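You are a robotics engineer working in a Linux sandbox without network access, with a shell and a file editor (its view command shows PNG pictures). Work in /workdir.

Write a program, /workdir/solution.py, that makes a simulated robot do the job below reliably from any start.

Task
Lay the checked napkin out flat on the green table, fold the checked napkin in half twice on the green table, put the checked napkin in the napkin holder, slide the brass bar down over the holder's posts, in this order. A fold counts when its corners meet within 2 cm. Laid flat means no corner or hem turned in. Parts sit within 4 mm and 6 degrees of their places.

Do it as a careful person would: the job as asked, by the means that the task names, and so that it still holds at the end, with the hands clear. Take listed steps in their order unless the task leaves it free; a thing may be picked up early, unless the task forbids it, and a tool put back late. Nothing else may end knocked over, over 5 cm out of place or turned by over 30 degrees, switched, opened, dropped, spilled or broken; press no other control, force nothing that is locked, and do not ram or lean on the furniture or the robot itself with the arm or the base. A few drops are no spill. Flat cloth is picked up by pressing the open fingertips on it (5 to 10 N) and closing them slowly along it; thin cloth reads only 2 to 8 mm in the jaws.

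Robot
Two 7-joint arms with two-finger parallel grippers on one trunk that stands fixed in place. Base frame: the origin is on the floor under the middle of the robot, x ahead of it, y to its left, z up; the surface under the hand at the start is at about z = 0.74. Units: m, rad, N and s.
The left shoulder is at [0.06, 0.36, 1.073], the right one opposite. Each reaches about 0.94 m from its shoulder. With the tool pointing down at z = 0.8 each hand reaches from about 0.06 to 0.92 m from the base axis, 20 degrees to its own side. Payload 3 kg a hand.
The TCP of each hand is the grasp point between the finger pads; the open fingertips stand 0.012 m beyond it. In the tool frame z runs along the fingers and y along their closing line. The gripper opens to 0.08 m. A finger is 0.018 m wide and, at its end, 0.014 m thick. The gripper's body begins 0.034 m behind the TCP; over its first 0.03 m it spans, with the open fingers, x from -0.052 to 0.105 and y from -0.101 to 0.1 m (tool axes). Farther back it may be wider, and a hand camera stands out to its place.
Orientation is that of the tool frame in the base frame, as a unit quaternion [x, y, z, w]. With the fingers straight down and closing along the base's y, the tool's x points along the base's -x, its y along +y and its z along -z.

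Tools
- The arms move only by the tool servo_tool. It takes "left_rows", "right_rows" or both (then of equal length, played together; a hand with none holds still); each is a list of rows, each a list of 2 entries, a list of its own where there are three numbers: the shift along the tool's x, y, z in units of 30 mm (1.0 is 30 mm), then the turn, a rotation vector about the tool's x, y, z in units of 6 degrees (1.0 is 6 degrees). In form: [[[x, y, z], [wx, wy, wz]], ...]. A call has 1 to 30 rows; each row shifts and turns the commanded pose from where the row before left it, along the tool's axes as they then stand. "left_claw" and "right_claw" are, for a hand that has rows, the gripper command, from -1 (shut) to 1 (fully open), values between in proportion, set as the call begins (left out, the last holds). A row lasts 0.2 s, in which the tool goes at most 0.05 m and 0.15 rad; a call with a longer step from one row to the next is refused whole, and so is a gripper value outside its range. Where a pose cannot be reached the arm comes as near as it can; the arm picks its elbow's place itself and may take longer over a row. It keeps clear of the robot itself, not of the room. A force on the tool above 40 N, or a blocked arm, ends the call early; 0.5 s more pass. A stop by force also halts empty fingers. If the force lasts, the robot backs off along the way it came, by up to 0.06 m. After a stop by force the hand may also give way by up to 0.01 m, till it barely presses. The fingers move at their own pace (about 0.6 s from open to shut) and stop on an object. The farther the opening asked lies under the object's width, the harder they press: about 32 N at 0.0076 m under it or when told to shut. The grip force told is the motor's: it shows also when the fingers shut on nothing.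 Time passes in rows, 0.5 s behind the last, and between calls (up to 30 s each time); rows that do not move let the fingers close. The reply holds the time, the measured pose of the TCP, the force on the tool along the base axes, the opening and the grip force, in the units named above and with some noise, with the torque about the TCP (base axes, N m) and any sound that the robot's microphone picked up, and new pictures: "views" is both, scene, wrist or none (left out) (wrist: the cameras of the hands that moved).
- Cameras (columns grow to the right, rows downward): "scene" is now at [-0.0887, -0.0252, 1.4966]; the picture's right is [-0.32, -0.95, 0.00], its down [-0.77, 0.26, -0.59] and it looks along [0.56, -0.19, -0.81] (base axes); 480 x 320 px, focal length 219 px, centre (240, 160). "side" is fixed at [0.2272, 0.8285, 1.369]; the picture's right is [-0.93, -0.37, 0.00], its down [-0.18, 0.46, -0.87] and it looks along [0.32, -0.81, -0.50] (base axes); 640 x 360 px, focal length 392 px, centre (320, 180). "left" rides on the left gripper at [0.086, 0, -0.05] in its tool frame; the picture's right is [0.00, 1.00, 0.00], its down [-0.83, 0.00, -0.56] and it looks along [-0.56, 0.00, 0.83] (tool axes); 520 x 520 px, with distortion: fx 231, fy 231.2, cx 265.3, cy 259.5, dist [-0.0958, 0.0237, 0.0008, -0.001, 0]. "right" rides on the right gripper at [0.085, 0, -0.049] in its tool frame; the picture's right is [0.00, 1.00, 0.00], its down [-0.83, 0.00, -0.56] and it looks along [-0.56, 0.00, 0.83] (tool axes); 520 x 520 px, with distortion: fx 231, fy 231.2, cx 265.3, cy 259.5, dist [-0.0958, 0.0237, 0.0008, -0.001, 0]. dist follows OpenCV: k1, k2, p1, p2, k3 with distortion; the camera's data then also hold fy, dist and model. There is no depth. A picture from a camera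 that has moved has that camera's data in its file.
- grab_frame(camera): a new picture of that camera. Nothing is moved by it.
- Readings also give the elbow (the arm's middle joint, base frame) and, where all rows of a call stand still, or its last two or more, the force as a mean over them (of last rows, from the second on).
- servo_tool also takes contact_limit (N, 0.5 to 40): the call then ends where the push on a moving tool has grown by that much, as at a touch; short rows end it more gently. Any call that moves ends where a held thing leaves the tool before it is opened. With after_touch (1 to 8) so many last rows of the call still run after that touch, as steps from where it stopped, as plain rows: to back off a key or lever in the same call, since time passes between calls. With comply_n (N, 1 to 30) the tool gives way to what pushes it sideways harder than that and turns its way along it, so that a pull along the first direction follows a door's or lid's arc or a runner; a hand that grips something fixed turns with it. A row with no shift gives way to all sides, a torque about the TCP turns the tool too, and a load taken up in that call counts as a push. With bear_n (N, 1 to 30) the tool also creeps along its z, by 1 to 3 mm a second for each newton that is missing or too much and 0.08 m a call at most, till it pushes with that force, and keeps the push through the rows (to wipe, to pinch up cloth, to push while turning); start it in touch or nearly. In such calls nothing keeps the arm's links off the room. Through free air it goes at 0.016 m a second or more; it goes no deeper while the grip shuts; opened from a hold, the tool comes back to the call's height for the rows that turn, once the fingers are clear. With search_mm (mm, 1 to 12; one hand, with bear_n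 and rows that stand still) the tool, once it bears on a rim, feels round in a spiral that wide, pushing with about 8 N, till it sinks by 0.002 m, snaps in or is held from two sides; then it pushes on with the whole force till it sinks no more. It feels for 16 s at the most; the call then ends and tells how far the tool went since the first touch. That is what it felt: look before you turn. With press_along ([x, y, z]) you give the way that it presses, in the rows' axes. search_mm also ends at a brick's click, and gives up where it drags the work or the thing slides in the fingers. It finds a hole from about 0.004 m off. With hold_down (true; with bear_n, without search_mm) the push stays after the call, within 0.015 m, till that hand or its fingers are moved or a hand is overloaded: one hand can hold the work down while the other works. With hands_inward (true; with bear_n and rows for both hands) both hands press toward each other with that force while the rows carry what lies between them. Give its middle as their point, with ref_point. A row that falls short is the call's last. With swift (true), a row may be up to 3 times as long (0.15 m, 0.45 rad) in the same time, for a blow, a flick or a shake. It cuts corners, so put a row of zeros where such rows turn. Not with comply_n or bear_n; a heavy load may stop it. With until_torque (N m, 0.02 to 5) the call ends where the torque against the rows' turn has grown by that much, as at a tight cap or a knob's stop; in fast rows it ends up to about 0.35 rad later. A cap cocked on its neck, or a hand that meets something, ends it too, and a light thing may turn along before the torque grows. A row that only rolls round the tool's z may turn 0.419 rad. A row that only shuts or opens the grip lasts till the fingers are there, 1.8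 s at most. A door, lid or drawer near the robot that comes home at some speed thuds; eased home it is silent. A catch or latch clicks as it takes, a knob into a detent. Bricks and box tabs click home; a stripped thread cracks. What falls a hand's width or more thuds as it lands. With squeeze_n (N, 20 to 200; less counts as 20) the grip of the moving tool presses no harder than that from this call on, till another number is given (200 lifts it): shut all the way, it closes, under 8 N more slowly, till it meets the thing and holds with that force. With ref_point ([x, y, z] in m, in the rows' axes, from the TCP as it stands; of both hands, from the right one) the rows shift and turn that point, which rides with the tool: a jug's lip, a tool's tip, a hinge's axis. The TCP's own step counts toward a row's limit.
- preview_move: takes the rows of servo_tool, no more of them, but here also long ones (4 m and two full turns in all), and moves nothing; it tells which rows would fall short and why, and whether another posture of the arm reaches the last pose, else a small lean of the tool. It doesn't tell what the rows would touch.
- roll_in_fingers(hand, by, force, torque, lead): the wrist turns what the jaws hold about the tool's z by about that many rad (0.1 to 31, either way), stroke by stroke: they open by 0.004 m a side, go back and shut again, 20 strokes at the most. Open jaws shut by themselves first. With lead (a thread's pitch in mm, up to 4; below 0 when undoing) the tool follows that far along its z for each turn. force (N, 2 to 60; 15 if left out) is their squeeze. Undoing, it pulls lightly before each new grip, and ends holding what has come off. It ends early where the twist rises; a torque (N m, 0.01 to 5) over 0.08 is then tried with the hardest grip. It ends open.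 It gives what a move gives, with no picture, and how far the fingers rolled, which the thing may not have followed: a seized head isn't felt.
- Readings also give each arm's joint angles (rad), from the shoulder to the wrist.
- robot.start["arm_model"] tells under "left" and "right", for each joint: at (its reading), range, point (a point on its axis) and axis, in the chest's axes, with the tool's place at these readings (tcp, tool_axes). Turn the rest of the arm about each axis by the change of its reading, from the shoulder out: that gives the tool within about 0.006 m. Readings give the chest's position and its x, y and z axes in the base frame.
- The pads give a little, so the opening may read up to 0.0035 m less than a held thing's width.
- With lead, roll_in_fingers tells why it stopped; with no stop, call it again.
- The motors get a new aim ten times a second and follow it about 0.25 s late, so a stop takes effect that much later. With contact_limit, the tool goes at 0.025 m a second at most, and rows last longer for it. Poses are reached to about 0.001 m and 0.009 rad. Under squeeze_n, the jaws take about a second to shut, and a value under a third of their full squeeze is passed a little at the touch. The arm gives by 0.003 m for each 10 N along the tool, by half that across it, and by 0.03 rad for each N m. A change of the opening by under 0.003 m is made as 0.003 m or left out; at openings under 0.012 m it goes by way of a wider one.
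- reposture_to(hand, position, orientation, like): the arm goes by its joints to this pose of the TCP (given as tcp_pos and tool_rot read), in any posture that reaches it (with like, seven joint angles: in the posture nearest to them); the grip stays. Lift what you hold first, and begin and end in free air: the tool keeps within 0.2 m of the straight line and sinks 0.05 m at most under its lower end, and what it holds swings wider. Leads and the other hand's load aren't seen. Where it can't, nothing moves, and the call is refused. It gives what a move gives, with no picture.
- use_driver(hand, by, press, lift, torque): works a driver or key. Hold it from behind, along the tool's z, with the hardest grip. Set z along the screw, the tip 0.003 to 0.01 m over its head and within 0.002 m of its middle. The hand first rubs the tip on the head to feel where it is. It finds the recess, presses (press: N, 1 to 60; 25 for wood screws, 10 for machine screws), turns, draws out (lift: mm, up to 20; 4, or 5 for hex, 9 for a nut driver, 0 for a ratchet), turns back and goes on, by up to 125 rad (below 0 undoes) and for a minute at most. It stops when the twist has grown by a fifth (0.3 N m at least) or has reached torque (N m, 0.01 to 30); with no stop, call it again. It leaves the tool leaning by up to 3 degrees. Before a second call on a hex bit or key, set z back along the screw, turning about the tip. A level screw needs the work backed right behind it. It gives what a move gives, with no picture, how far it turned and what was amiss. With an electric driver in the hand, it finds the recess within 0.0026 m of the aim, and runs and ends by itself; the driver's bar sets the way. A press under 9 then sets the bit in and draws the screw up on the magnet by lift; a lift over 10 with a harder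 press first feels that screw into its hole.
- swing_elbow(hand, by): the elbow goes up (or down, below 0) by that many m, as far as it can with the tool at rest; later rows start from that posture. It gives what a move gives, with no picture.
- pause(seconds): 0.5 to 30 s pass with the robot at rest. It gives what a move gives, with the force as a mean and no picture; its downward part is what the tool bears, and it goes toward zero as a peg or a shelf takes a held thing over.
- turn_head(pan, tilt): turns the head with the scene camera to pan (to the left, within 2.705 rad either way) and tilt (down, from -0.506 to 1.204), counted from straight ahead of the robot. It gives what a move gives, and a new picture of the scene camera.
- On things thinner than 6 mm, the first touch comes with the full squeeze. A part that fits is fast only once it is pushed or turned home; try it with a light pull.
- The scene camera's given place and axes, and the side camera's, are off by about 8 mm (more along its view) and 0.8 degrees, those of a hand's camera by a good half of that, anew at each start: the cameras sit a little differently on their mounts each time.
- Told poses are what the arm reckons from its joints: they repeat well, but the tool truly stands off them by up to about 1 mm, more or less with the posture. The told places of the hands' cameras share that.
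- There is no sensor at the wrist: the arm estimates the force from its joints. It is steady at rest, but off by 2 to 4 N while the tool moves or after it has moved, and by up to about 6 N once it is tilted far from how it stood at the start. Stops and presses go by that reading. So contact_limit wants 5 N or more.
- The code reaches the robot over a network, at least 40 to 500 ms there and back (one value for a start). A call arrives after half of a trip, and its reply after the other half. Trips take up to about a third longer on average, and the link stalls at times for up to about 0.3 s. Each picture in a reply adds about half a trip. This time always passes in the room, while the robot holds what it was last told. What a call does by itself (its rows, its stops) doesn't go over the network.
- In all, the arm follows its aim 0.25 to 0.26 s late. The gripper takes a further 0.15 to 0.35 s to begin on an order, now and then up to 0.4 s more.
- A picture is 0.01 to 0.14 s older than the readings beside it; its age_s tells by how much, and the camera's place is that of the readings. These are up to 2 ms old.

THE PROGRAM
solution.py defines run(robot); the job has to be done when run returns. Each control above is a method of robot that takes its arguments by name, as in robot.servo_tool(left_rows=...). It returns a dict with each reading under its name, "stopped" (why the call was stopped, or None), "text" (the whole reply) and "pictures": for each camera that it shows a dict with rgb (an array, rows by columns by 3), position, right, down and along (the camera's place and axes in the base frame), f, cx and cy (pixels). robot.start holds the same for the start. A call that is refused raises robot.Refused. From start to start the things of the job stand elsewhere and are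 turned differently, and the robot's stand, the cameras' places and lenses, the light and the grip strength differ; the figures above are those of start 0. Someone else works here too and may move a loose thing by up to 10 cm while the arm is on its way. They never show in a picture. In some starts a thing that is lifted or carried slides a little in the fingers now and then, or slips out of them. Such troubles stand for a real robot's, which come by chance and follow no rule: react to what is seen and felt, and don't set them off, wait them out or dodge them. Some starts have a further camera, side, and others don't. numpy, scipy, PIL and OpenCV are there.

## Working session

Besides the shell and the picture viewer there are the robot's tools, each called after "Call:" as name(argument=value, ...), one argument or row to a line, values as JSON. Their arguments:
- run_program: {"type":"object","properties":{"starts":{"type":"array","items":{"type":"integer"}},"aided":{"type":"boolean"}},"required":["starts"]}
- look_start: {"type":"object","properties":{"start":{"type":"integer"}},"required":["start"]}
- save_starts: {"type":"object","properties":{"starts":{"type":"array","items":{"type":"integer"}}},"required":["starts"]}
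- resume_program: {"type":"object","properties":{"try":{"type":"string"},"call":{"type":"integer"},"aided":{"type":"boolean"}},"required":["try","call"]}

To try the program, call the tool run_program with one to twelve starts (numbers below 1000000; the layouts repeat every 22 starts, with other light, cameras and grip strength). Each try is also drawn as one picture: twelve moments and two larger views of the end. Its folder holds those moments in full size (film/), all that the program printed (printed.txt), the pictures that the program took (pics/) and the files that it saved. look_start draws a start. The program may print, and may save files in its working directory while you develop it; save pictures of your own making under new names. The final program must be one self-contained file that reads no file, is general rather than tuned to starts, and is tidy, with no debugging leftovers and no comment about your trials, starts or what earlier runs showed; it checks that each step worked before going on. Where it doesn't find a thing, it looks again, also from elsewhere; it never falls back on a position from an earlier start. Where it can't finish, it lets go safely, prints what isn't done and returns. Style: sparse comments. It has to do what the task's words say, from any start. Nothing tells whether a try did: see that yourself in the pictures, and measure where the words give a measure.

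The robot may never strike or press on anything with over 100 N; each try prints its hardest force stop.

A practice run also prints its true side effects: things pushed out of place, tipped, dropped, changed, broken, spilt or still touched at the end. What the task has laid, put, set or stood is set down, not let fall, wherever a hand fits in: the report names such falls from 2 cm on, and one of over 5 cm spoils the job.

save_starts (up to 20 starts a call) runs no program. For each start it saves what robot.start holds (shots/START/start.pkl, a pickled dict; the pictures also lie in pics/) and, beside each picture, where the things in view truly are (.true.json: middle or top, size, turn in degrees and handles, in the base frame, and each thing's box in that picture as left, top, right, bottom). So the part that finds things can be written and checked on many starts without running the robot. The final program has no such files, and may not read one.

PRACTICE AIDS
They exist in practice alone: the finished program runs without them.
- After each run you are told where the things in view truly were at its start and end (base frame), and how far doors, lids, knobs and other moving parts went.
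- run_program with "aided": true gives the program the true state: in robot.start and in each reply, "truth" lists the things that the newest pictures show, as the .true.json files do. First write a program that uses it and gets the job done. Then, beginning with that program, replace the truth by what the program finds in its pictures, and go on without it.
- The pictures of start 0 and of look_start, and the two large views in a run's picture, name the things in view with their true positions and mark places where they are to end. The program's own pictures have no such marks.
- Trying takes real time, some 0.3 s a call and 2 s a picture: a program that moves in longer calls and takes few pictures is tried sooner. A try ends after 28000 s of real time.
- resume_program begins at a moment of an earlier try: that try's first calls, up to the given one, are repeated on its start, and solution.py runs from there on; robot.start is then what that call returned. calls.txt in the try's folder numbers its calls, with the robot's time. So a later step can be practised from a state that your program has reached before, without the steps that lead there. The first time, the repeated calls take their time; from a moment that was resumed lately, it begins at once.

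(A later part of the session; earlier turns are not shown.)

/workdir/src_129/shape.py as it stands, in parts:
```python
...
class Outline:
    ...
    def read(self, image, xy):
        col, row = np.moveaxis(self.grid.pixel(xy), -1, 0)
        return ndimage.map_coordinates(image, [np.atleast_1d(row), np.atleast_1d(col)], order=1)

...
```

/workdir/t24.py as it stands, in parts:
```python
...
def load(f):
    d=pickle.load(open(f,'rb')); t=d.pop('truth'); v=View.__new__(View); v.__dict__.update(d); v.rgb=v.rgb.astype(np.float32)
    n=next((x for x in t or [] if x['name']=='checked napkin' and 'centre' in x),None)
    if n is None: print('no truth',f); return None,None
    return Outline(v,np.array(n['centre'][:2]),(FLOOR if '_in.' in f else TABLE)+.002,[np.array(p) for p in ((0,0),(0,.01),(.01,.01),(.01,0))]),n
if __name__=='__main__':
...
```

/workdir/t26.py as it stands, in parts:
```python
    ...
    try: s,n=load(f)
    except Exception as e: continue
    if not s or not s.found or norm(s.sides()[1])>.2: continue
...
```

```bash
cd /workdir; python3 - <<'E'
s=open('t24.py').read()
s=s.replace("[np.array(p) for p in ((0,0),(0,.01),(.01,.01),(.01,0))]","[np.array(p)+(n['centre'][:2] if '_in.' in f else [9,9]) for p in ((-0.195, -0.155), (0.123, -0.155), (0.123, 0.155), (-0.195, 0.155))]")
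open('t24.py','w').write(s)
E
sed -i 's/except Exception as e: continue/except Exception as e: print(f,repr(e)); continue/' t26.py; python3 t26.py 'runs/1[12]*/k*_in.pkl' 2>&1 | cut -c1-120 | head -12; python3 - <<'E'
import cv2
a=cv2.imread('/tmp/m.png'); 
import numpy as np
w=a.shape[1]//2; cv2.imwrite('/tmp/m.png',cv2.resize(np.vstack([a[:,:w],a[:,w:]]),None,fx=2,fy=2))
E
```

```text
 10  10 129_14/k05_in                box 155 159 sm  0.75 |  0.53  0.55  0.58  0.59 | 0.000 0.000
 13  14 118_4/k05_in                 box 167 168 sm  0.71 |  0.58  0.59  0.64  0.65 | 0.000 0.000
 16  18 118_5/k05_in                 box 159 166 sm  0.74 |  0.15  0.20  0.26  0.42 | 0.000 0.012
 18  18 129_11/k05_in                box 154 159 sm  0.76 |  0.45  0.45  0.61  0.63 | 0.000 0.000
 33  33 118_3/k05_in                 box 163 163 sm  0.73 |  0.08  0.22  0.36  0.61 | 0.000 0.005
 33  34 118_6/k05_in                 box 167 174 sm  0.68 | -0.81 -0.81 -0.81 -0.81 | 0.074 0.127
```

View /tmp/m.png

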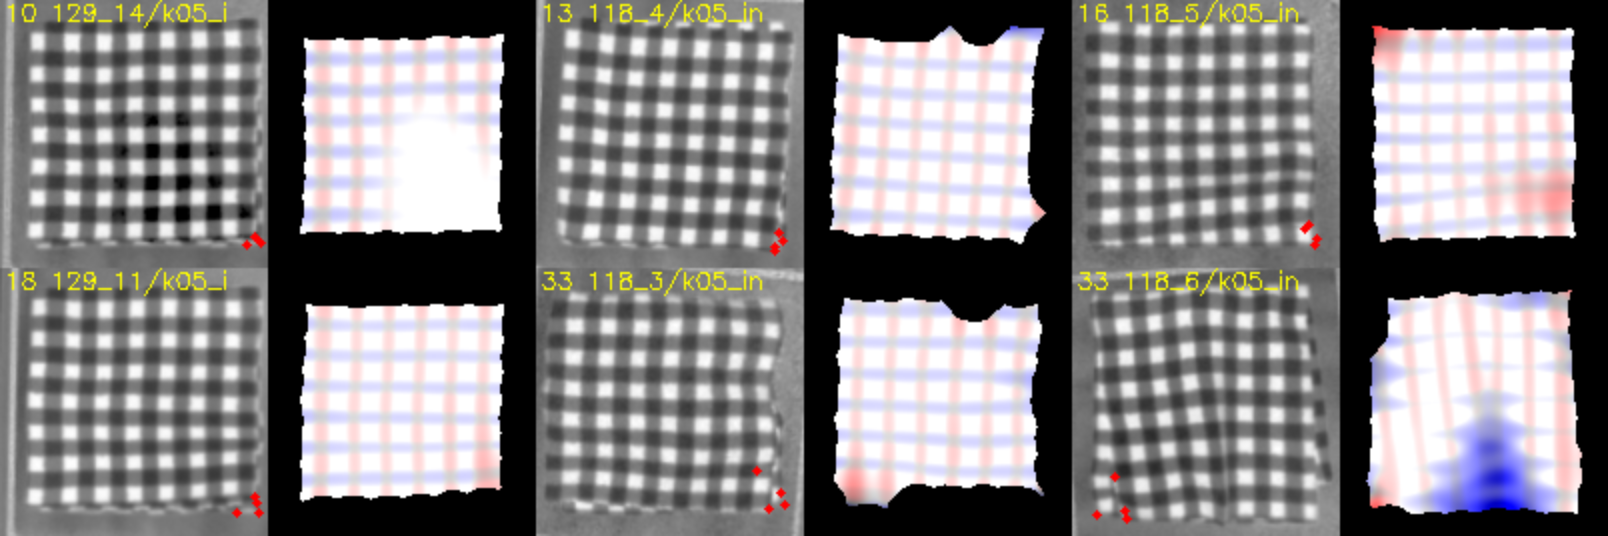

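```bash
cd /workdir; wc -l src/*.py; cat src/job.py
```

```text
  175 src/base.py
  449 src/cloth.py
    5 src/guard.py
   31 src/hands.py
  298 src/job.py
  127 src/parts.py
  132 src/shape.py
  173 src/station.py
  115 src/vis.py
    3 src/x1.py
   67 src/x2.py
   36 src/x3.py
   34 src/x4.py
   41 src/x5.py
   20 src/xgrip.py
   58 src/xlib.py
   45 src/xpinch.py
 1809 total


# How far inside the edge the outer and the inner finger stand: at the strip's end, and at the crease of the second fold.
END, OVERHANG = (-0.004, 0.051), 0.032


class Job(Flattening):
    def __init__(self, robot):
        super().__init__(robot)
        self.done = 0

    def midline_grips(self, shape):
        """Grips near both ends of the line that halves the napkin across the track."""
        corners, ends = self.corners(shape), []
        for near, far, sense in zip(corners[:2], corners[:1:-1], (-1, 1)):
            along = unit(far - near)
            inward = sense * left_of(along)
            a, b = (shape.inside(p + 0.035 * inward, way, 0) for p, way in ((near, along), (far, -along)))
            middle, count = shape.halfway(a, b)
            log('   halfway %.1f count %.2f len %.3f' % ((middle - (a + b) / 2) @ along * 1000, count, norm(b - a)))  #dev
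            middle = middle if abs(count - SIDE / CHECK) < 0.8 else (a + b) / 2
            ends.append(shape.inside(middle - 0.02 * inward, inward, 0) + 0.035 * inward)
        grips = self.double_grip(ends)
        draw(shape, [], 'mid', ends)  #dev
        return grips if self.reachable(grips) else None

    def fold_along_middle(self, grips):
        """Pinches the napkin up along its middle, so that its halves hang together, and lays them down."""
        if not self.pinch(grips, gaps=(0.045,), force=14):
            return False
        way = ((0, 0.19), (0.03, 0.155), (0.09, 0.11), (0.17, 0.06), (0.22, 0.035), (0.25, 0.022), (0.27, 0.013))
        up = grips["left"][0], 0.19, heading(self.chord())
        stations = self.first_fitting([[up] + [(self.track(top - s, 0.04), z, ACROSS) for s, z in way] for top in (0.42, 0.4, 0.38, 0.35)])
        self.carry(stations[:2], 0.03)
        self.bot.call("pause", seconds=1)
        self.lay(self.abreast(stations[2:]), 0.02)
        self.napkin = stations[-1][0] + self.chord() / 2 + 0.07 * U
        self.let_go(HANDS, 0.04)
        self.released, self.trailing = [], U
        return True

    def is_folded(self, shape, length):
        """Tells whether the outline is half a napkin wide and this long, with no layer standing out."""
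        short, long = map(norm, shape.sides())
        log('folded?', '%.4f %.4f fill %.3f' % (short, long, shape.area / short / long)); gaps(self.bot, 'FOLDED', False); draw(shape, [], 'folded'); keep(self.bot, shape.view, 'folded')  #dev
        return (0.155 < short < SIDE / 2 + 0.015 and length - 0.02 < long < length + 0.017
                and shape.area > 0.88 * short * long and shape.is_smooth())

    def shove(self, hand, shape, crease, goal, turn):
        """Slides the folded napkin's middle to the goal and turns it, with the fingertips in line with its crease."""
        middle = shape.box().mean(0)
        self.go(self.alone(hand))
        rot = tool(either_way(hand, (middle + goal) / 2, crease + turn / 2) - turn / 2)
        self.stroke({hand: (middle, rot)}, 0.08, goal - middle, turn)
        self.napkin = goal

    def end_grips(self, shape):
        """Grips across the strip's near end, a place on that end before each, and the direction along the strip."""
        left, right = self.corners(shape)[:2]
        across = unit(right - left)
        along = left_of(across)
        edge = [shape.inside(p, along, 0) for p in (left + 0.022 * across, right - 0.016 * across)]
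        grips = self.double_grip([p + np.mean(END) * along for p in edge], slide=np.ptp(END) / 2 * along)
        draw(shape, [], 'end', edge)  #dev
        return self.reachable(grips) and (grips, edge, along)

    def fold_over(self, shape, grips, edge, along):
        """Pushes the strip's near end against the inner fingers, so that both layers rise in one loop, and lays it on the far end."""
        if not self.pinch(grips, np.arange(np.ptp(END), 0.012, -0.012), DEV.get('force2', 16), along):
            return False
        DEV['at']('up')  #dev
        bot, across = self.bot, heading(self.chord())
        chord = np.mean([shape.inside(p + SIDE * along, -along, 0) - p for p in edge], 0) + DEV.get('bias', 0.014) * left_of(along)
        along, half, held = unit(chord), norm(chord) / 2, END[1]
        top, end = half - held - 0.015, 2 * half - held + 0.002
        way = ((held + 0.045, 0.05), (half - 0.02, top), (half + 0.02, top), (end - 0.035, 0.05), (end, 0.012))
        self.lay(self.abreast([(edge[0] + s * along, z, across) for s, z in way]), 0.02)
        self.napkin = np.mean(edge, 0) + 0.75 * chord
        self.let_go(HANDS, 0.03)
        gaps(bot, 'loose'); DEV['at']('loose')  #dev
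        self.smooth({hand: (bot.tips(hand)[:2] - 0.03 * along, bot.rot(hand)) for hand in HANDS}, along)
        return True

    def fold_strip(self):
        """Slides the strip to where both hands reach both its ends, and folds it. Tells whether that was done."""
        bearing = heading(self.in_holder(0.113, -0.125) - SHOULDER["left"]) - 3.5
        place, axis = SHOULDER["left"] + 0.87 * towards(bearing), bearing + 85
        for _ in range(7):
            shape = self.survey()
            if not self.is_folded(shape, SIDE):
                break
            crease = heading(shape.sides()[1])
            turn = wrap(axis - crease - 45, 180) + 45
            log('   off', 1000 * (shape.box().mean(0) - place), turn)  #dev
            grips = abs(turn) < 4 and norm(shape.box().mean(0) - place) < 0.016 and self.end_grips(shape)
            if not grips:
                self.shove("right", shape, crease, place, turn)
                self.trailing = -W
            elif self.fold_over(shape, *grips):
                return True
        return False

    def fold_twice(self):
        self.done = 0
        grips = self.flatten(self.midline_grips)
        self.done = 1
        return self.fold_along_middle(grips) and self.fold_strip()

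    def stow(self, facing):
        """Slides the napkin, whose last fold faces this way, out over the table's left end and takes it from there."""
        self.find_holder()
        for _ in range(10):
            shape = self.survey()
            if not self.is_folded(shape, SIDE / 2):
                return False
            self.done = 2
            middle, facing = shape.box().mean(0), facing + wrap(heading(shape.sides()[1]) - facing, 90)
            (x, y), turn = self.holder_xy(middle), float(np.clip(wrap(90 - facing), -90, 90))
            if y < -0.06 or abs(turn) > 8:
                goal = self.in_holder(0.25, 0 if x > 0.22 else min(y, -0.28))
                self.shove("right" if y < 0.06 else "left", shape, facing + 90, goal, turn)
                facing += turn
                continue
            edge = np.array([self.in_holder(0.225, 0)[0], table_edge(shape.view, self.in_holder(0.26, 0.17), Y)[1]])
            depth = norm(shape.inside(middle + SIDE / 4 * towards(facing), -towards(facing), 0) - middle)
            log('   end %.4f depth %.4f turn %.1f' % (edge[1], depth, turn))  #dev
            self.shove("left", shape, facing + 90, edge + (OVERHANG - depth) * Y, turn)
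            if self.clamp(edge) and self.bring():
                return self.lies_in_holder()
        return False

    def clamp(self, edge):
        """Grips the fold that stands out over this place on the table's left end, with one finger above it and one below."""
        bot, rot = self.bot, tool(0, -80 * Y)
        p = xyz(edge + 0.005 * Y, TABLE + 0.004) - rot.apply(0.012 * UP)
        way = [(p + xyz(s * Y, z), tool(0, -lean * Y)) for s, z, lean in ((0.02, 0.16, 40), (0.06, 0.06, 80), (0.045, 0, 80))]
        bot.move({"left": way}, **claws(["left"], 0.08))
        DEV['at']('before')  #dev
        if bot.move({"left": (p, rot)}, step=0.008, contact_limit=8):
            for opening in (0.05, 0.025, 0):
                bot.jaws(["left"], opening)
        DEV['at']('shut')  #dev
        st(bot, 'clamped')  #dev
        if not 0.0008 < bot.gap("left") < 0.02:
            bot.jaws(["left"], 0.08)
            bot.move({"left": way[::-1]}, step=0.02)
            return False
        way = [(p + xyz(-s * Y, z), tool(0, -lean * Y)) for s, z, lean in ((0, 0.02, 70), (0.01, 0.06, 45), (0.04, 0.125, 15), (0.11, 0.19, 0))]
        bot.move({"left": way}, step=0.015, turn=5)
        return self.holds(["left"])

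    def bring(self):
        """Draws what hangs from the left hand in over the holder's far wall, which combs its layers straight, and lays it down."""
        bot, ahead, way = self.bot, towards(self.holder[1] + 90), []
        for x, z, lean in ((0.2, 0.165, 0), (0.17, 0.138, 0), (0.08, 0.135, 0), (0.05, 0.11, 8), (0.01, 0.075, 18), (-0.035, 0.035, 27), (-0.06, 0.014, 30)):
            rot = tool(self.holder[1] - 180, -lean * ahead)
            way.append((tip_at(self.in_holder(x, 0), FLOOR + z, rot), rot))
        bot.move({"left": way[0]}, step=0.025)
        DEV['at']('hang')  #dev
        self.napkin = bot.pos("left")[:2]
        if not self.holds(["left"]):
            return False
        self.lay({"left": way[1:]}, 0.015)
        DEV['at']('laid')  #dev
        bot.jaws(["left"], 0.016)
        bot.shift(["left"], xyz(0.012 * ahead, 0.002), xyz(0.03 * ahead, 0.016), xyz(0.04 * ahead, 0.07), step=0.008)
        DEV['at']('free')  #dev
        self.napkin = self.in_holder(0, 0)
        return True

    def lies_in_holder(self):
        """Tells whether the napkin's checks form a smooth square between the holder's walls."""
        self.look_again()
        shape = self.outline(self.holder[0][:2], 0.32)
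        keep(self.bot, shape.view, 'in'); corners(self.bot); gaps(self.bot, 'STOWED', False); draw(shape, [], 'in')  #dev
        if not shape.found:
            return False
        short, long = map(norm, shape.sides())
        farthest = max(abs(self.holder_xy(xy)).max() for xy in shape.line)
        log('in? %.3f %.3f %.3f' % (short, long, farthest))  #dev
        return short > 0.147 and long < 0.18 and farthest < INSIDE + 0.004 and shape.is_smooth()

    def bar_in_hand(self, view, expected):
        """The pose of the bar's top face in the tool's axes, measured near the expected one; None if it isn't there."""
        p, rot = self.bot.pos("right"), self.bot.rot("right")
        pose = self.bot.gap("right") > 0.02 and find_held_bar(view, p + rot.apply(expected[0]), rot * expected[1])
        keep(self.bot, view, 'held'); pose and log('   INHAND', 1000 * (rot.inv().apply(pose[0] - p) - expected[0]), (expected[1].inv() * rot.inv() * pose[1]).as_rotvec(degrees=True), miss(self.bot, 'brass bar', (pose[0], heading(pose[1].apply([1, 0, 0])))), self.bot.gap('right'))  #dev
        return pose and (rot.inv().apply(pose[0] - p), rot.inv() * pose[1])

    def draw_bar_back(self, shift):
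        """Slides the bar away from the holder, with the fingertips on its top."""
        bot, (top, angle) = self.bot, self.bar
        rot = tool(either_way("right", top, angle))
        bot.move(self.arcs({"right": (tip_at(top, top[2] + 0.015, rot), rot)}), **claws(["right"], 0.06))
        if not bot.shift(["right"], -0.022 * UP, step=0.005, contact_limit=6):
            bot.shift(["right"], 0 * UP, 0 * UP, shift, step=0.004, bear_n=12)
        st(bot, 'bar drawn')  #dev
        bot.shift(["right"], 0.05 * UP)

    def take_bar(self):
        """Grasps the bar so that the hand's camera sees one of its holes, and gives its pose in the hand, or None."""
        bot, (top, angle) = self.bot, self.bar
        rot = tool(angle, -16 * towards(angle))
        p = tip_at(top[:2] - 0.028 * towards(angle), top[2] - 0.012, rot)
        bot.move(self.arcs({"right": (p + 0.025 * UP, rot)}), **claws(["right"], 0.042))
        bot.move({"right": (p, rot)}, step=0.005, contact_limit=8)
        held = None
        if norm(bot.pos("right") - p) < 0.005:
            bot.jaws(["right"], 0)
            held = rot.inv().apply(top - bot.pos("right")), rot.inv() * level(angle)
            post_in_hole = norm(top[:2] - POST * towards(angle) - self.in_holder(0, -POST)) < 0.01
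            held = held if post_in_hole else self.bar_in_hand(bot.view("right"), held)
        st(bot, 'bar taken')  #dev
        return held

    def bar_to(self, held, xy, z, angle):
        """The hand's pose that puts the top face of the held bar there."""
        rot = level(angle) * held[1].inv()
        return xyz(xy, z) - rot.apply(held[0]), rot

    def thread_bar(self, taken):
        """Slides the held bar down over the posts, or else puts it back where it lay."""
        bot, above, (home, angle) = self.bot, POST_TOP + 0.024, self.bar
        stations = [(home, above + 0.025, angle), (self.holder[0], above + 0.025, self.holder[1])]
        if self.holder_xy(home)[0] < -0.12 and abs(angle - self.holder[1]) < 25:
            low = ((-0.05, SEATED + 0.012), (-0.035, above + 0.004), (0, above + 0.004))
            stations = [(home, SEATED + 0.012, angle)] + [(self.in_holder(x, 0), z, self.holder[1]) for x, z in low]
        way = [self.bar_to(taken, *station) for station in stations]
        bot.move({"right": way}, step=0.025, turn=4)
        for x, y in ((0, 0), (0, 0), (0, 0.002), (0, -0.002), (0.002, 0), (-0.002, 0)):
            view = bot.view("right")
            held = self.bar_in_hand(view, taken)
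            pos, rot, agrees = HOLDER.fit(view, self.holder[0], level(self.holder[1]), LYING)
            log('   holder %.2f' % agrees.mean(), miss(bot, 'napkin holder', (pos, heading(rot.apply([1, 0, 0])))))  #dev
            if not held or agrees.mean() < 0.3:
                break
            self.holder = pos, heading(rot.apply([1, 0, 0]))
            hover, seat = (self.bar_to(held, self.in_holder(x, y), z, self.holder[1]) for z in (above, SEATED - 0.002))
            if not bot.move({"right": hover}, step=0.005, turn=2, contact_limit=9):
                continue
            log('   hover', x, y, bar_off(bot))  #dev
            bot.move({"right": seat}, step=0.005, contact_limit=9)
            st(bot, 'bar down')  #dev
            if bot.pos("right")[2] < seat[0][2] + 0.01 or bot.gap("right") < 0.02:
                return
            bot.move({"right": (hover[0] + 0.02 * UP, None)}, step=0.01)
        if bot.gap("right") > 0.02:
            bot.move({"right": way[::-1]}, step=0.02, turn=4)
            bot.move({"right": self.bar_to(taken, home, home[2] - 0.003, angle)}, step=0.005, contact_limit=8)

    def seat_bar(self):
        for _ in range(12):
            self.find_holder()
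            self.find_bar()
            (x, y), z = self.holder_xy(self.bar[0]), self.bar[0][2]
            if abs(x) < 0.006 and abs(y) < 0.008 and z < SEATED + 0.008 and abs(self.bar[1] - self.holder[1]) < 2.5:
                return
            if z < RIM and 0.113 < abs(x) < 0.156:
                self.draw_bar_back(xyz(self.in_holder(0.165 * np.sign(x), y) - self.bar[0][:2], 0))
                continue
            held = self.take_bar()
            if held:
                self.thread_bar(held)
            self.let_go(["right"], 0.042)
        raise Failed("the bar did not go over the posts")

    def work(self):
        self.find_layout()
        while not DEV['bar'] and not (self.fold_twice() and self.stow(heading(-U))):  #dev=while not (self.fold_twice() and self.stow(heading(-U))):
            if self.moves_left <= 0:
                raise Failed("the folds did not hold")
            self.moves_left -= 1
            self.look_again()
        self.done = 3
        self.seat_bar()
        self.done = 4

    def withdraw(self):
        """Sets down whatever the hands hold and takes them clear."""
        bot = self.bot
        for hand in HANDS:
            if 0.0008 < bot.gap(hand) < 0.03:
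                bot.move({hand: (xyz(bot.pos(hand), TABLE + 0.016), None)}, step=0.005, contact_limit=8)
                self.let_go([hand], 0.05)
        bot.move({hand: (xyz(bot.pos(hand), max(bot.pos(hand)[2], TABLE + 0.2)), None) for hand in HANDS})


STEPS = ("laying the napkin flat", "folding it twice", "putting it in the holder", "sliding the bar over the posts")


def run(robot):
    job = Job(robot)
    try:
        job.work()
    except (Failed, robot.Refused) as trouble:
        print(f"Stopped: {trouble}. Not done: {', '.join(STEPS[job.done:])}.")
    job.withdraw()
    log('END', job.done, 'real %.0f' % (time.time() - T0), 't %.0f' % job.bot.s['t'])  #dev
```

```bash
cd /workdir; cat src/cloth.py
```

```text
# Farther out, the left wrist would have to lean so much that it met the holder's post, or its camera the table.
LOW_REACH = 0.837


class Cloth(Station):
    """The ways to handle cloth. Grips give, for each hand, the fingertips' place and the rotation."""

    def __init__(self, robot):
        super().__init__(robot)
        self.missed, self.unloaded = [], {}

    def grip(self, hand, xy, yaw, partner=None, slide=0):
        """The grip at this place, or None if the hand can't set both fingertips down there and then slide so far."""
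        rot = stance(hand, xyz(xy, self.surface(xy) + 0.012), yaw, partner)
        if xy[0] < self.front + 0.02 or abs(rot.apply([0, 1, 0])[2]) > 0.03 or norm(yaw_lean(rot)[1]) > 28:
            return None
        return (np.array(xy), rot) if self.is_clear([(tip_at(p, self.surface(xy), rot), rot) for p in (xy, xy + slide)]) else None

    def single_grip(self, xy, closing, hand="right"):
        yaw = either_way(hand, xy, closing)
        return self.grip(hand, xy, yaw) or self.grip(hand, xy, comfortable(hand, xy, yaw + 180))

    def double_grip(self, ends, shape=None, slide=0, slack=0):
        """Grips at both ends that close across the line between them, within slack degrees, with the cameras facing apart
        where they can. Given the outline, they may shift a little to get a hold."""
        chord = heading(ends[1] - ends[0])
        if not -135 < chord < -20 or norm(ends[1] - SHOULDER["right"]) < 0.39:
            return None
        grips = {}
        for hand, end, other, yaws in zip(HANDS, ends, ends[::-1], ((chord, chord - 180), (chord + 180, chord))):
            for yaw in (comfortable(hand, end, yaw + off) for off in sorted(range(-slack, slack + 1, 15), key=abs) for yaw in yaws):
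                if not grips.get(hand) and abs(wrap(yaw - chord, 180)) < slack + 5 and self.grip(hand, end, yaw, other, slide):
                    grips[hand] = self.grip(hand, shape.bite(end, yaw + 90) if shape else end, yaw, other)
            if not grips.get(hand):
                return None
        return grips if not shape or norm(grips["left"][0] - grips["right"][0]) > 0.16 else None

    def over(self, grips, *heights):
        return {hand: [(tip_at(xy, self.surface(xy) + z, rot), rot) for z in heights] for hand, (xy, rot) in grips.items()}

    def approach(self, grips):
        return self.arcs({hand: way[0] for hand, way in self.over(grips, 0.06).items()})

    def reachable(self, grips):
        return bool(grips) and self.fits({hand: self.approach(grips)[hand] + way for hand, way in self.over(grips, 0.004).items()})

    def touch(self, grips, opening, force):
        arrived = self.bot.move(self.approach(grips), **claws(grips, opening))
        if arrived:
            self.bot.move(self.over(grips, 0.02, 0.011), step=0.03)
            self.press(grips, force)
        return arrived

    def press(self, grips, force):
        """Sets the fingertips on the cloth with this force."""
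        bot = self.bot
        bot.move(self.over(grips, 0.0075))
        self.unloaded = {hand: bot.roll(hand) for hand in grips}
        bot.move({hand: (bot.pos(hand) - (0.005 + 0.00025 * force) * UP, None) for hand in grips}, step=0.003)
        self.balance(grips, force, 7)

    def balance(self, hands, force, tries):
        """Makes each hand press with this force, and rolls it until both its fingers bear alike."""
        bot = self.bot
        _, rolls = 0, {}  #dev
        for _ in range(tries):
            rolls = {hand: bot.roll(hand) - self.unloaded[hand] for hand in hands}
            if all(abs(force - bot.force(hand)[2]) < 1 + 0.1 * force and abs(rolls[hand]) < 0.0012 for hand in hands):
                break
            self.unloaded = {hand: bot.roll(hand) for hand in hands}
            bot.move({hand: (bot.pos(hand) + self.sink(hand, force), bot.rot(hand) * Rot.from_rotvec([-rolls[hand], 0, 0]))
                      for hand in hands}, step=0.002)
        st(bot, 'touch%d %s %s' % (_, *(np.array([1000 * x for x in v]).round(0) for v in (map(bot.roll, hands), rolls.values()))))  #dev

    def holds(self, hands, least=0.0008):
        return all(self.bot.gap(hand) > least for hand in hands)

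    def pinch(self, grips, gaps=(BITE,), force=12, anchor=(0, 0), least=0.0008):
        """Gathers cloth between the fingertips, closing through these gaps, and lifts it a little.
        With an anchor, a level direction, the finger on that side stays put while the other one comes to it."""
        bot, anchor = self.bot, xyz(anchor, 0)
        if not self.touch(grips, gaps[0], force):
            self.missed += [xy for xy, _ in grips.values()]
            return False
        for wider, gap in zip(gaps, [*gaps[1:], 0]):
            shifts = np.outer((0.3, 0.7, 1, 1) if anchor.any() else [0], anchor) * (wider - max(gap, 0.004)) / 2
            if not bot.shift(grips, *shifts, **claws(grips, gap)):
                bot.move({hand: (bot.pos(hand) + self.sink(hand, force), None) for hand in grips})
            if gap:
                self.balance(grips, force, 3)
            DEV['each'](bot, gap)  #dev
        for _ in range(3):
            if any(bot.gap(hand) > 0.008 for hand in grips):
                bot.jaws(grips, 0)
        st(bot, 'shut')  #dev
        held = self.holds(grips, least)
        bot.shift(grips, held * (0.03 * UP + 0.02 * anchor), step=0.01)
        st(bot, 'lift')  #dev
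        if held and self.holds(grips):
            self.missed = []
            return True
        log('MISS')  #dev
        self.missed += [xy for hand, (xy, _) in grips.items() if not self.holds([hand], least)]
        bot.move(self.over(grips, 0.006), step=0.01)
        self.let_go(grips, gaps[0])
        return False

    def let_go(self, hands, opening=0.07, away=(0, 0)):
        self.bot.jaws(hands, opening)
        self.bot.shift(hands, xyz(away, 0) * 0.015 + 0.01 * UP, xyz(away, 0) * 0.03 + 0.05 * UP, step=0.02)

    def stroke(self, grips, opening, shift, turn=0):
        """Presses the fingertips on the cloth and slides it over the table."""
        bot = self.bot
        if self.touch(grips, opening, 10):
            self.napkin = self.napkin + shift / 2
            goals = {hand: (bot.pos(hand) + xyz(shift, 0), level(turn) * bot.rot(hand)) for hand in grips}
            if not bot.move(goals, step=0.02, turn=6):
                bot.move({hand: [(xyz(bot.pos(hand), p[2] + 0.001), None), (p + 0.001 * UP, rot)] for hand, (p, rot) in goals.items()},
                         step=0.012, turn=4)
            st(bot, 'stroked')  #dev
            DEV['at']('stroked')  #dev
            bot.shift(grips, 0.05 * UP, step=0.025)

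    def sink(self, hand, force):
        """The shift that makes the hand press with this force."""
        return -np.clip(0.00025 * (force - self.bot.force(hand)[2]), -0.004, 0.004) * UP

    def smooth(self, grips, way, steps=4, tilt=2, force=6):
        """Sets the shut fingertips down and opens them: one holds the cloth, while the other strokes it this way."""
        bot = self.bot
        grips = {hand: (xy, tipped(tilt * way) * rot) for hand, (xy, rot) in grips.items()}
        if not bot.move(self.approach(grips), **claws(grips, 0.004)):
            return
        bot.move(self.over(grips, 0.02, 0.012), step=0.012)
        self.press(grips, force)
        for opening in np.linspace(0.004, 0.08, steps + 1)[1:]:
            parts = (0.3, 0.7, 1, 1) if steps < 6 else (0.7, 1)
            bot.move({hand: [(bot.pos(hand) + self.sink(hand, force) + xyz(0.038 / steps * part * way, 0), None) for part in parts]
                      for hand in grips}, **claws(grips, opening))
        st(self.bot, 'smoothed')  #dev
        bot.shift(grips, 0.05 * UP)

    def chord(self):
        return (self.bot.tips("right") - self.bot.tips("left"))[:2]

    def abreast(self, stations):
        """Ways for both hands through stations: the left fingertips' place and height, the heading to the right ones,
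        and perhaps a lean."""
        ways = {hand: [] for hand in HANDS}
        for left, z, across, *lean in stations:
            ends = left, left + norm(self.chord()) * towards(across)
            for hand, xy, other in zip(HANDS, ends, ends[::-1]):
                yaw = yaw_lean(self.bot.rot(hand))[0] + across - heading(self.chord())
                rot = tipped(*lean) * stance(hand, xyz(xy, TABLE + z + 0.012), comfortable(hand, xy, yaw), other)
                ways[hand].append((tip_at(xy, TABLE + z, rot), rot))
        return ways

    def carry(self, stations, step):
        return self.bot.move(self.abreast(stations), step=step)

    def lay(self, ways, step):
        """Goes down these ways; after a stop it still goes on to their ends, so that nothing is let go from high up."""
        if not self.bot.move(ways, step=step):
            self.bot.move({hand: way[-1] for hand, way in ways.items()}, step=step)
        st(self.bot, 'laid')  #dev

    def first_fitting(self, plans):
        """The first of these lists of stations that both hands can go through, or else the last, which is the most modest."""
        within = (plan for plan in plans if all(z > 0.05 or norm(xy - SHOULDER["left"]) < LOW_REACH for xy, z, *_ in plan))
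        return next((plan for plan in within if self.fits(self.abreast(plan))), plans[-1])


class Flattening(Cloth):
    """Opens the napkin step by step: by one tip while no hem shows, then by the ends of a hem."""

    def __init__(self, robot):
        super().__init__(robot)
        self.moves_left = 80
        self.moves_left = DEV['moves']  #dev
        self.shape, self.released, self.trailing = None, [], np.zeros(2)

    def doubt(self, xy):
        return sum(norm(xy - other) < 0.015 for other in self.missed)

    def corners(self, shape):
        """Near left, near right, far right and far left."""
        return shape.corners(-U - W)

    def best_tip(self, hand, shape, tips):
        """The most promising grip for this hand alone, with the score of its tip, or None."""
        options = []
        middle = [dict(at=shape.centre - 0.045 * towards(a), inward=towards(a), score=-1) for a in (0, 45, 90, 135)]
        for tip in tips + middle:
            closing = heading(tip["inward"])
            grip = self.single_grip(shape.bite(tip["at"] + 0.045 * tip["inward"], closing), closing, hand)
            if grip:
                cramped = max(0.43 - norm(grip[0] - SHOULDER[hand]), 0)
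                worth = tip["score"] + 3 * norm(tip["at"] - shape.centre) - 0.5 * self.doubt(grip[0]) - 5 * cramped
                options.append((worth - 0.7 * tip.get("held", 0), grip, tip["score"]))
        return max(options, key=lambda option: option[0])[1:] if options else None

    def trail(self, shape, tips):
        """Lifts the napkin by one tip and lays it down trailing, with its lowest corner on the track.
        What only the left hand reaches, it brings to the track."""
        bot, way, tail = self.bot, towards(-68), self.track(0.19, 0.015)
        hand = "right" if self.best_tip("right", shape, tips) else "left"
        if not self.best_tip(hand, shape, tips):
            raise Failed("the napkin lies out of reach")
        grip, score = self.best_tip(hand, shape, tips)
        draw(shape, tips, 'trail', [grip[0]])  #dev
        self.go(self.alone(hand))
        if not self.pinch({hand: grip}):
            return
        stations = ((-0.12, 0.47), (0.01, 0.37), (0.26, 0.09), (0.35, 0.03), (0.39, 0.017))
        stations = stations if hand == "right" else ((-0.05, 0.47), (0.04, 0.35), (0.04, 0.04))
        poses = [(p, stance(hand, p, 25 if hand == "right" else ACROSS)) for p in (xyz(tail + s * way, TABLE + z) for s, z in stations)]
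        bot.move({hand: [(bot.pos(hand) + (0.2 if shape.centre[1] < tail[1] else 0.35) * UP, None), poses[0]]})
        self.lay({hand: poses[1:]}, 0.035)
        self.released, self.trailing = [(bot.pos(hand)[:2], score)], np.zeros(2)
        self.let_go([hand], away=way)
        self.napkin = tail + 0.2 * way

    def pairs(self, shape, tips, insets, diagonals=False):
        """Ways to hold the napkin in two hands, the most promising first; insets are the grips' distances from a hem."""
        offers = []
        for a, b, odds in shape.hems(tips):
            along = unit(b["at"] - a["at"])
            odds -= (1.5 if shape.share > 0.6 else 0.5) * (left_of(along) @ self.trailing)
            offers.append((a, b, odds, [(0.024, inset) for inset in insets]))
        for a, b in itertools.combinations(tips if diagonals else [], 2):
            if norm(b["at"] - a["at"]) > 0.32:
                offers.append((a, b, 2 * (a["score"] + b["score"]) + 10 * min(norm(b["at"] - a["at"]), 0.4) - 7.5, [(0.04, 0)]))
        pairs = []
        for a, b, odds, places in sorted(offers, key=lambda offer: -offer[2])[:8]:
            along = unit(b["at"] - a["at"])
            for short, inset in places:
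                ends = [(tip["at"] + short * sense * along + inset * left_of(along), tip["score"]) for tip, sense in ((a, 1), (b, -1))]
                ends, scores = zip(*sorted(ends, key=lambda end: end[0] @ towards(-75)))
                grips = self.double_grip(ends, shape, slack=30)
                if grips:
                    odds -= 1.5 * sum(self.doubt(xy) for xy, _ in grips.values())
                    break
            pairs.append(dict(odds=odds, ends=ends, scores=scores, grips=grips, hem=inset > 0, body=1 if (ends[1] - ends[0]) @ along > 0 else -1))
        return sorted(pairs, key=lambda pair: -pair["odds"] - 1.2 * bool(pair["grips"]))

    def raise_taut(self, height, most):
        """Lifts what both hands hold and draws the right hand away until it is taut."""
        bot, left, clear = self.bot, self.bot.tips("left")[:2], self.track(0.2, 0)
        self.carry([(left + 0.3 * (clear - left), 0.4 * height, heading(self.chord())), (clear, height, ACROSS)], 0.045)
        out = xyz(unit(self.chord()), 0)
        if most > norm(self.chord()) and self.holds(HANDS):
            if not bot.shift(["right"], out * (most - norm(self.chord())), step=0.01, contact_limit=6):
                bot.shift(["right"], -0.01 * out)
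        log('   span %.3f' % norm(self.chord()))  #dev

    def spread(self, pair, opened, body):
        """Hangs the napkin between both hands and lays it down, trailing toward the far end (body 1) or the near end (-1)."""
        draw(self.shape, self.shape.tips(), ('diag' if not pair['hem'] else 'near' if pair['body'] > 0 else 'far') + ('O' if opened else 'F' if body != pair['body'] else '') + '%.1f' % pair['odds'], [g[0] for g in pair['grips'].values()])  #dev
        if not self.pinch(pair["grips"], (0.045 if opened else BITE,)):
            return False
        height = 0.29 if opened else 0.35
        self.raise_taut(height, 0.32 if opened else 0.41)
        way = ((0, height, 0), (0.025, height - 0.035, 0))
        if opened:
            way += DEV.get('way', ((0.21, 0.09, 12), (0.315, 0.07, 25), (0.285, 0.035, 22), (0.272, 0.013, 8)))
        else:
            way += ((0.27, 0.085, 0), (0.35, 0.04, 0), (0.41, 0.025, 0), (0.44, 0.008, 0))
        spans = (0.01, 0.44), (0.01, 0.42), (0.04, 0.44), (0.01, 0.395), (0.05, 0.41), (0.01, 0.37), (0.04, 0.37), (0.09, 0.36)
        plans = [[(self.track(np.interp(s, (0, 0.44), span[::-body]), across), max(z, low), ACROSS, -body * lean * U) for s, z, lean in way]
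                 for span in spans for low in (0, 0.025) for across in (0.04, 0.055, 0.032, 0.024)]
        stations = self.first_fitting(plans)
        log('   stations', stations[0][0], stations[-1][0])  #dev
        self.carry(stations[:1], 0.035)
        DEV['at']('hang')  #dev
        self.lay(self.abreast(stations[1:]), 0.025)
        DEV['at']('laid')  #dev
        self.released = [(self.bot.pos(hand)[:2], score) for hand, score in zip(HANDS, pair["scores"])]
        self.let_go(HANDS, 0.06, away=body * U if opened else -body * U)
        self.trailing = body * U
        self.napkin = stations[-1][0] + 0.14 * W + 0.08 * body * U
        return True

    def on_hem(self, way, *shares):
        """Places at these shares of the length, from the left, of the hem that lies this way along the track."""
        corners = self.corners(self.shape)
        left, right = corners[:2] if way @ U < 0 else corners[:1:-1]
        return [self.shape.inside(left + share * (right - left), -way, 0) for share in shares]

    def drag(self, way):
        """Draws a hem on with both hands, if they reach."""
        ends = [xy + 0.005 * way for xy in self.on_hem(way, 0.11, 0.83)]
        for length, aside in ((0.11, 0), (0.11, 0.02), (0.095, 0), (0.095, 0.02), (0.095, 0.035), (0.08, 0.02)):
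            shift = length * way - aside * W
            goals = self.double_grip([xy + shift for xy in ends], slide=-shift, slack=15)
            grips = goals and {hand: (xy - shift, rot) for hand, (xy, rot) in goals.items()}
            if self.reachable(goals) and self.reachable(grips):
                draw(self.shape, [], 'drag', ends); log('   drag', length, aside)  #dev
                self.stroke(grips, 0.004, shift)
                return True
        return False

    def pull(self, xy, shift, closing, opening):
        """Draws the napkin on with the right hand alone, and tells whether it reaches."""
        grip = self.single_grip(xy, closing)
        draw(self.shape, [], 'pull', [xy, xy + shift])  #dev
        if not grip or not self.single_grip(xy + shift, closing):
            return False
        self.go(self.alone("right"))
        self.stroke({"right": grip}, opening, shift)
        return True

    def brush(self):
        """Strokes the blunt corners outward, which opens those that are turned over on top."""
        shape = self.shape
        for corner, sharp in zip(shape.box(), shape.sharp(shape.box(), 0.035)):
            out = unit(corner - shape.box().mean(0))
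            edge = shape.inside(corner, -out, 0)
            grip = self.single_grip(edge - (min(norm(corner - edge), 0.04) + 0.025) * out, heading(out))
            if not sharp and grip and self.single_grip(grip[0] + 0.04 * out, heading(out)):
                draw(shape, shape.tips(), 'brush', [grip[0]])  #dev
                self.smooth({"right": grip}, out)

    def even_out(self):
        """The moves after spreading: the leading hem is drawn on, which pulls out the pleat that the grips have left,
        and the trailing hem is drawn back; a long way back unrolls what is tucked under at the leading one."""
        way, self.released = -self.trailing, []
        for first in (True, False):
            if self.shape.share < (0.58 if first else 0.8):
                return
            if self.drag(way):
                yield
            elif first:
                self.pull(self.on_hem(way, 0.1)[0] + 0.005 * way, 0.1 * way, heading(way), 0.004)
                yield
                left, right = self.on_hem(way, 0.1, 0.9)
                self.pull(right + 0.005 * way, np.clip((left - right) @ way, 0.04, 0.12) * way, heading(way), 0.004)
                yield
            again = first and not self.is_unfolded(self.shape)
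            if self.shape.share > 0.8:
                self.pull(self.on_hem(-way, 0.5)[0] + 0.002 * way, -(0.14 if again else 0.06) * way, ACROSS, 0.08)
                yield
            if self.shape.share > 0.9 and not all(self.shape.sharp(self.corners(self.shape))):
                self.brush()
                yield
            if not again:
                return

    def turn_over(self):
        """Lays the napkin on its other face, so that what was tucked under comes on top."""
        for pair in self.pairs(self.shape, self.shape.tips(), [0.04])[:3]:
            if self.reachable(pair["grips"]):
                return self.spread(pair, False, -pair["body"])
        return False

    def fetch(self, shape, pair):
        """Draws the napkin over the table by one end of the pair, until both hands can reach the pair."""
        for distance, i, turn in itertools.product(np.arange(0.04, 0.3, 0.03), (0, 1), (0, -20, 20, -40, 40, -60, 60, -80, 80)):
            xy, other = pair["ends"][i], pair["ends"][1 - i]
            out, axle = heading(xy - shape.centre), xy + 1.33 * (shape.centre - xy)
            goal = xy + distance * towards(out + turn)
            swing = wrap(heading(goal - axle) - out)
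            follower = goal + norm(other - xy) * towards(heading(other - xy) + swing)
            if not (-0.01 < (goal - self.near) @ W < 0.04 and 0.05 < (goal - self.near) @ U < 0.36
                    and -115 < heading(follower - goal) < -35 and self.double_grip([goal, follower])):
                continue
            closing = heading(other - xy) + 90
            grip = self.single_grip(shape.bite(xy, closing), closing)
            if not grip or self.doubt(grip[0]):
                continue
            draw(shape, [], 'fetch%.1f' % pair['odds'], [*pair['ends'], goal])  #dev
            way = unit(goal - xy)
            if shape.share > 0.7 and self.pull(shape.inside(xy + 0.06 * way, -way, 0) + 0.002 * way, goal - xy, heading(way), 0.004):
                self.released = []
            elif self.pinch({"right": grip}):
                rot = tool(comfortable("right", goal, yaw_lean(grip[1])[0] + swing))
                self.lay(self.over({"right": (goal, rot)}, 0.015, 0.006), 0.02)
                self.released, self.trailing = [(goal, pair["scores"][i])], np.zeros(2)
                self.let_go(["right"], away=unit(goal - axle))
                self.napkin = shape.centre + goal - xy
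            return True
        return False

    def is_unfolded(self, shape):
        """Tells whether all checks show along all four hems."""
        corners, counts = self.corners(shape), []
        for a, b in zip(corners, np.roll(corners, -1, 0)):
            along = unit(b - a)
            counts.append(shape.halfway(*(shape.inside(p + 0.03 * left_of(along), way, 0) for p, way in ((a, along), (b, -along))))[1])
        log('   counts', np.array(counts))  #dev
        return min(counts) > SIDE / CHECK - 0.5

    def is_flat(self, shape):
        corners = self.corners(shape)
        sides = np.linalg.norm(corners - np.roll(corners, 1, 0), axis=1)
        diagonals = np.linalg.norm(corners[:2] - corners[2:], axis=1)
        if shape.share > 0.9: log('flat?', sides, diagonals, '%.3f' % shape.share, shape.sharp(corners))  #dev
        return shape.share > 0.965 and sides.min() > 0.305 and diagonals.min() > 0.441 and all(shape.sharp(corners)) and self.is_unfolded(shape)

    def moves(self):
        """Makes one move each time it is resumed; self.shape is the outline at that time."""
        stale, best, flawed = 0, 0, 0
        while True:
            shape, tips = self.shape, self.shape.tips()
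            for xy, score in self.released if tips else ():
                tip = min(tips, key=lambda tip: norm(tip["at"] - xy) - 0.3 * norm(tip["at"] - shape.centre))
                tip.update(score=max(tip["score"], 0.8 * score), held=True)
            if shape.share > best + 0.08:
                stale, best = min(stale, 1), shape.share
            opened, spread = shape.share > 0.55, False
            least = (-3.5 if stale < 7 and flawed < 2 else 9) if opened else (-3, -2.5, -1.5, 0, 9)[min(stale, 4)]
            for pair in self.pairs(shape, tips, (0.057, 0.07, 0.04) if opened else (0.04,), not stale and shape.share < 0.62)[:5]:
                log('pair %.1f' % pair['odds'], pair['hem'], pair['body'], *pair['ends'], bool(pair['grips']))  #dev
                if pair["odds"] < least:
                    continue
                if self.reachable(pair["grips"]):
                    opened &= pair["hem"]
                    spread = self.spread(pair, opened, pair["body"] if opened else -1)
                elif pair["odds"] < -1 or not self.fetch(shape, pair):
                    continue
                stale += 1
                break
            else:
                self.trail(shape, tips)
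                stale, best, flawed = 0, 0, 0
            yield
            if spread and opened:
                yield from self.even_out()
                flawed += self.shape.share > 0.88
                if self.shape.share > 0.88 and flawed == 1 and self.turn_over():
                    yield

    def flatten(self, usable):
        """Goes on until the napkin lies flat and usable gives something for its outline, which is then returned."""
        moves = self.moves()
        while True:
            self.shape = self.survey()
            log('SURVEY', self.moves_left, 'share %.3f' % self.shape.share)  #dev
            result = self.is_flat(self.shape) and usable(self.shape)
            if result:
                draw(self.shape, self.shape.tips(), 'FLAT')  #dev
                return result
            if not self.moves_left or time.time() - T0 > DEV['real']: draw(self.shape, self.shape.tips(), 'end'); self.moves_left = 0  #dev
            if self.moves_left <= 0:
                raise Failed("the napkin did not come to lie flat")
            self.moves_left -= 1
            next(moves)
```

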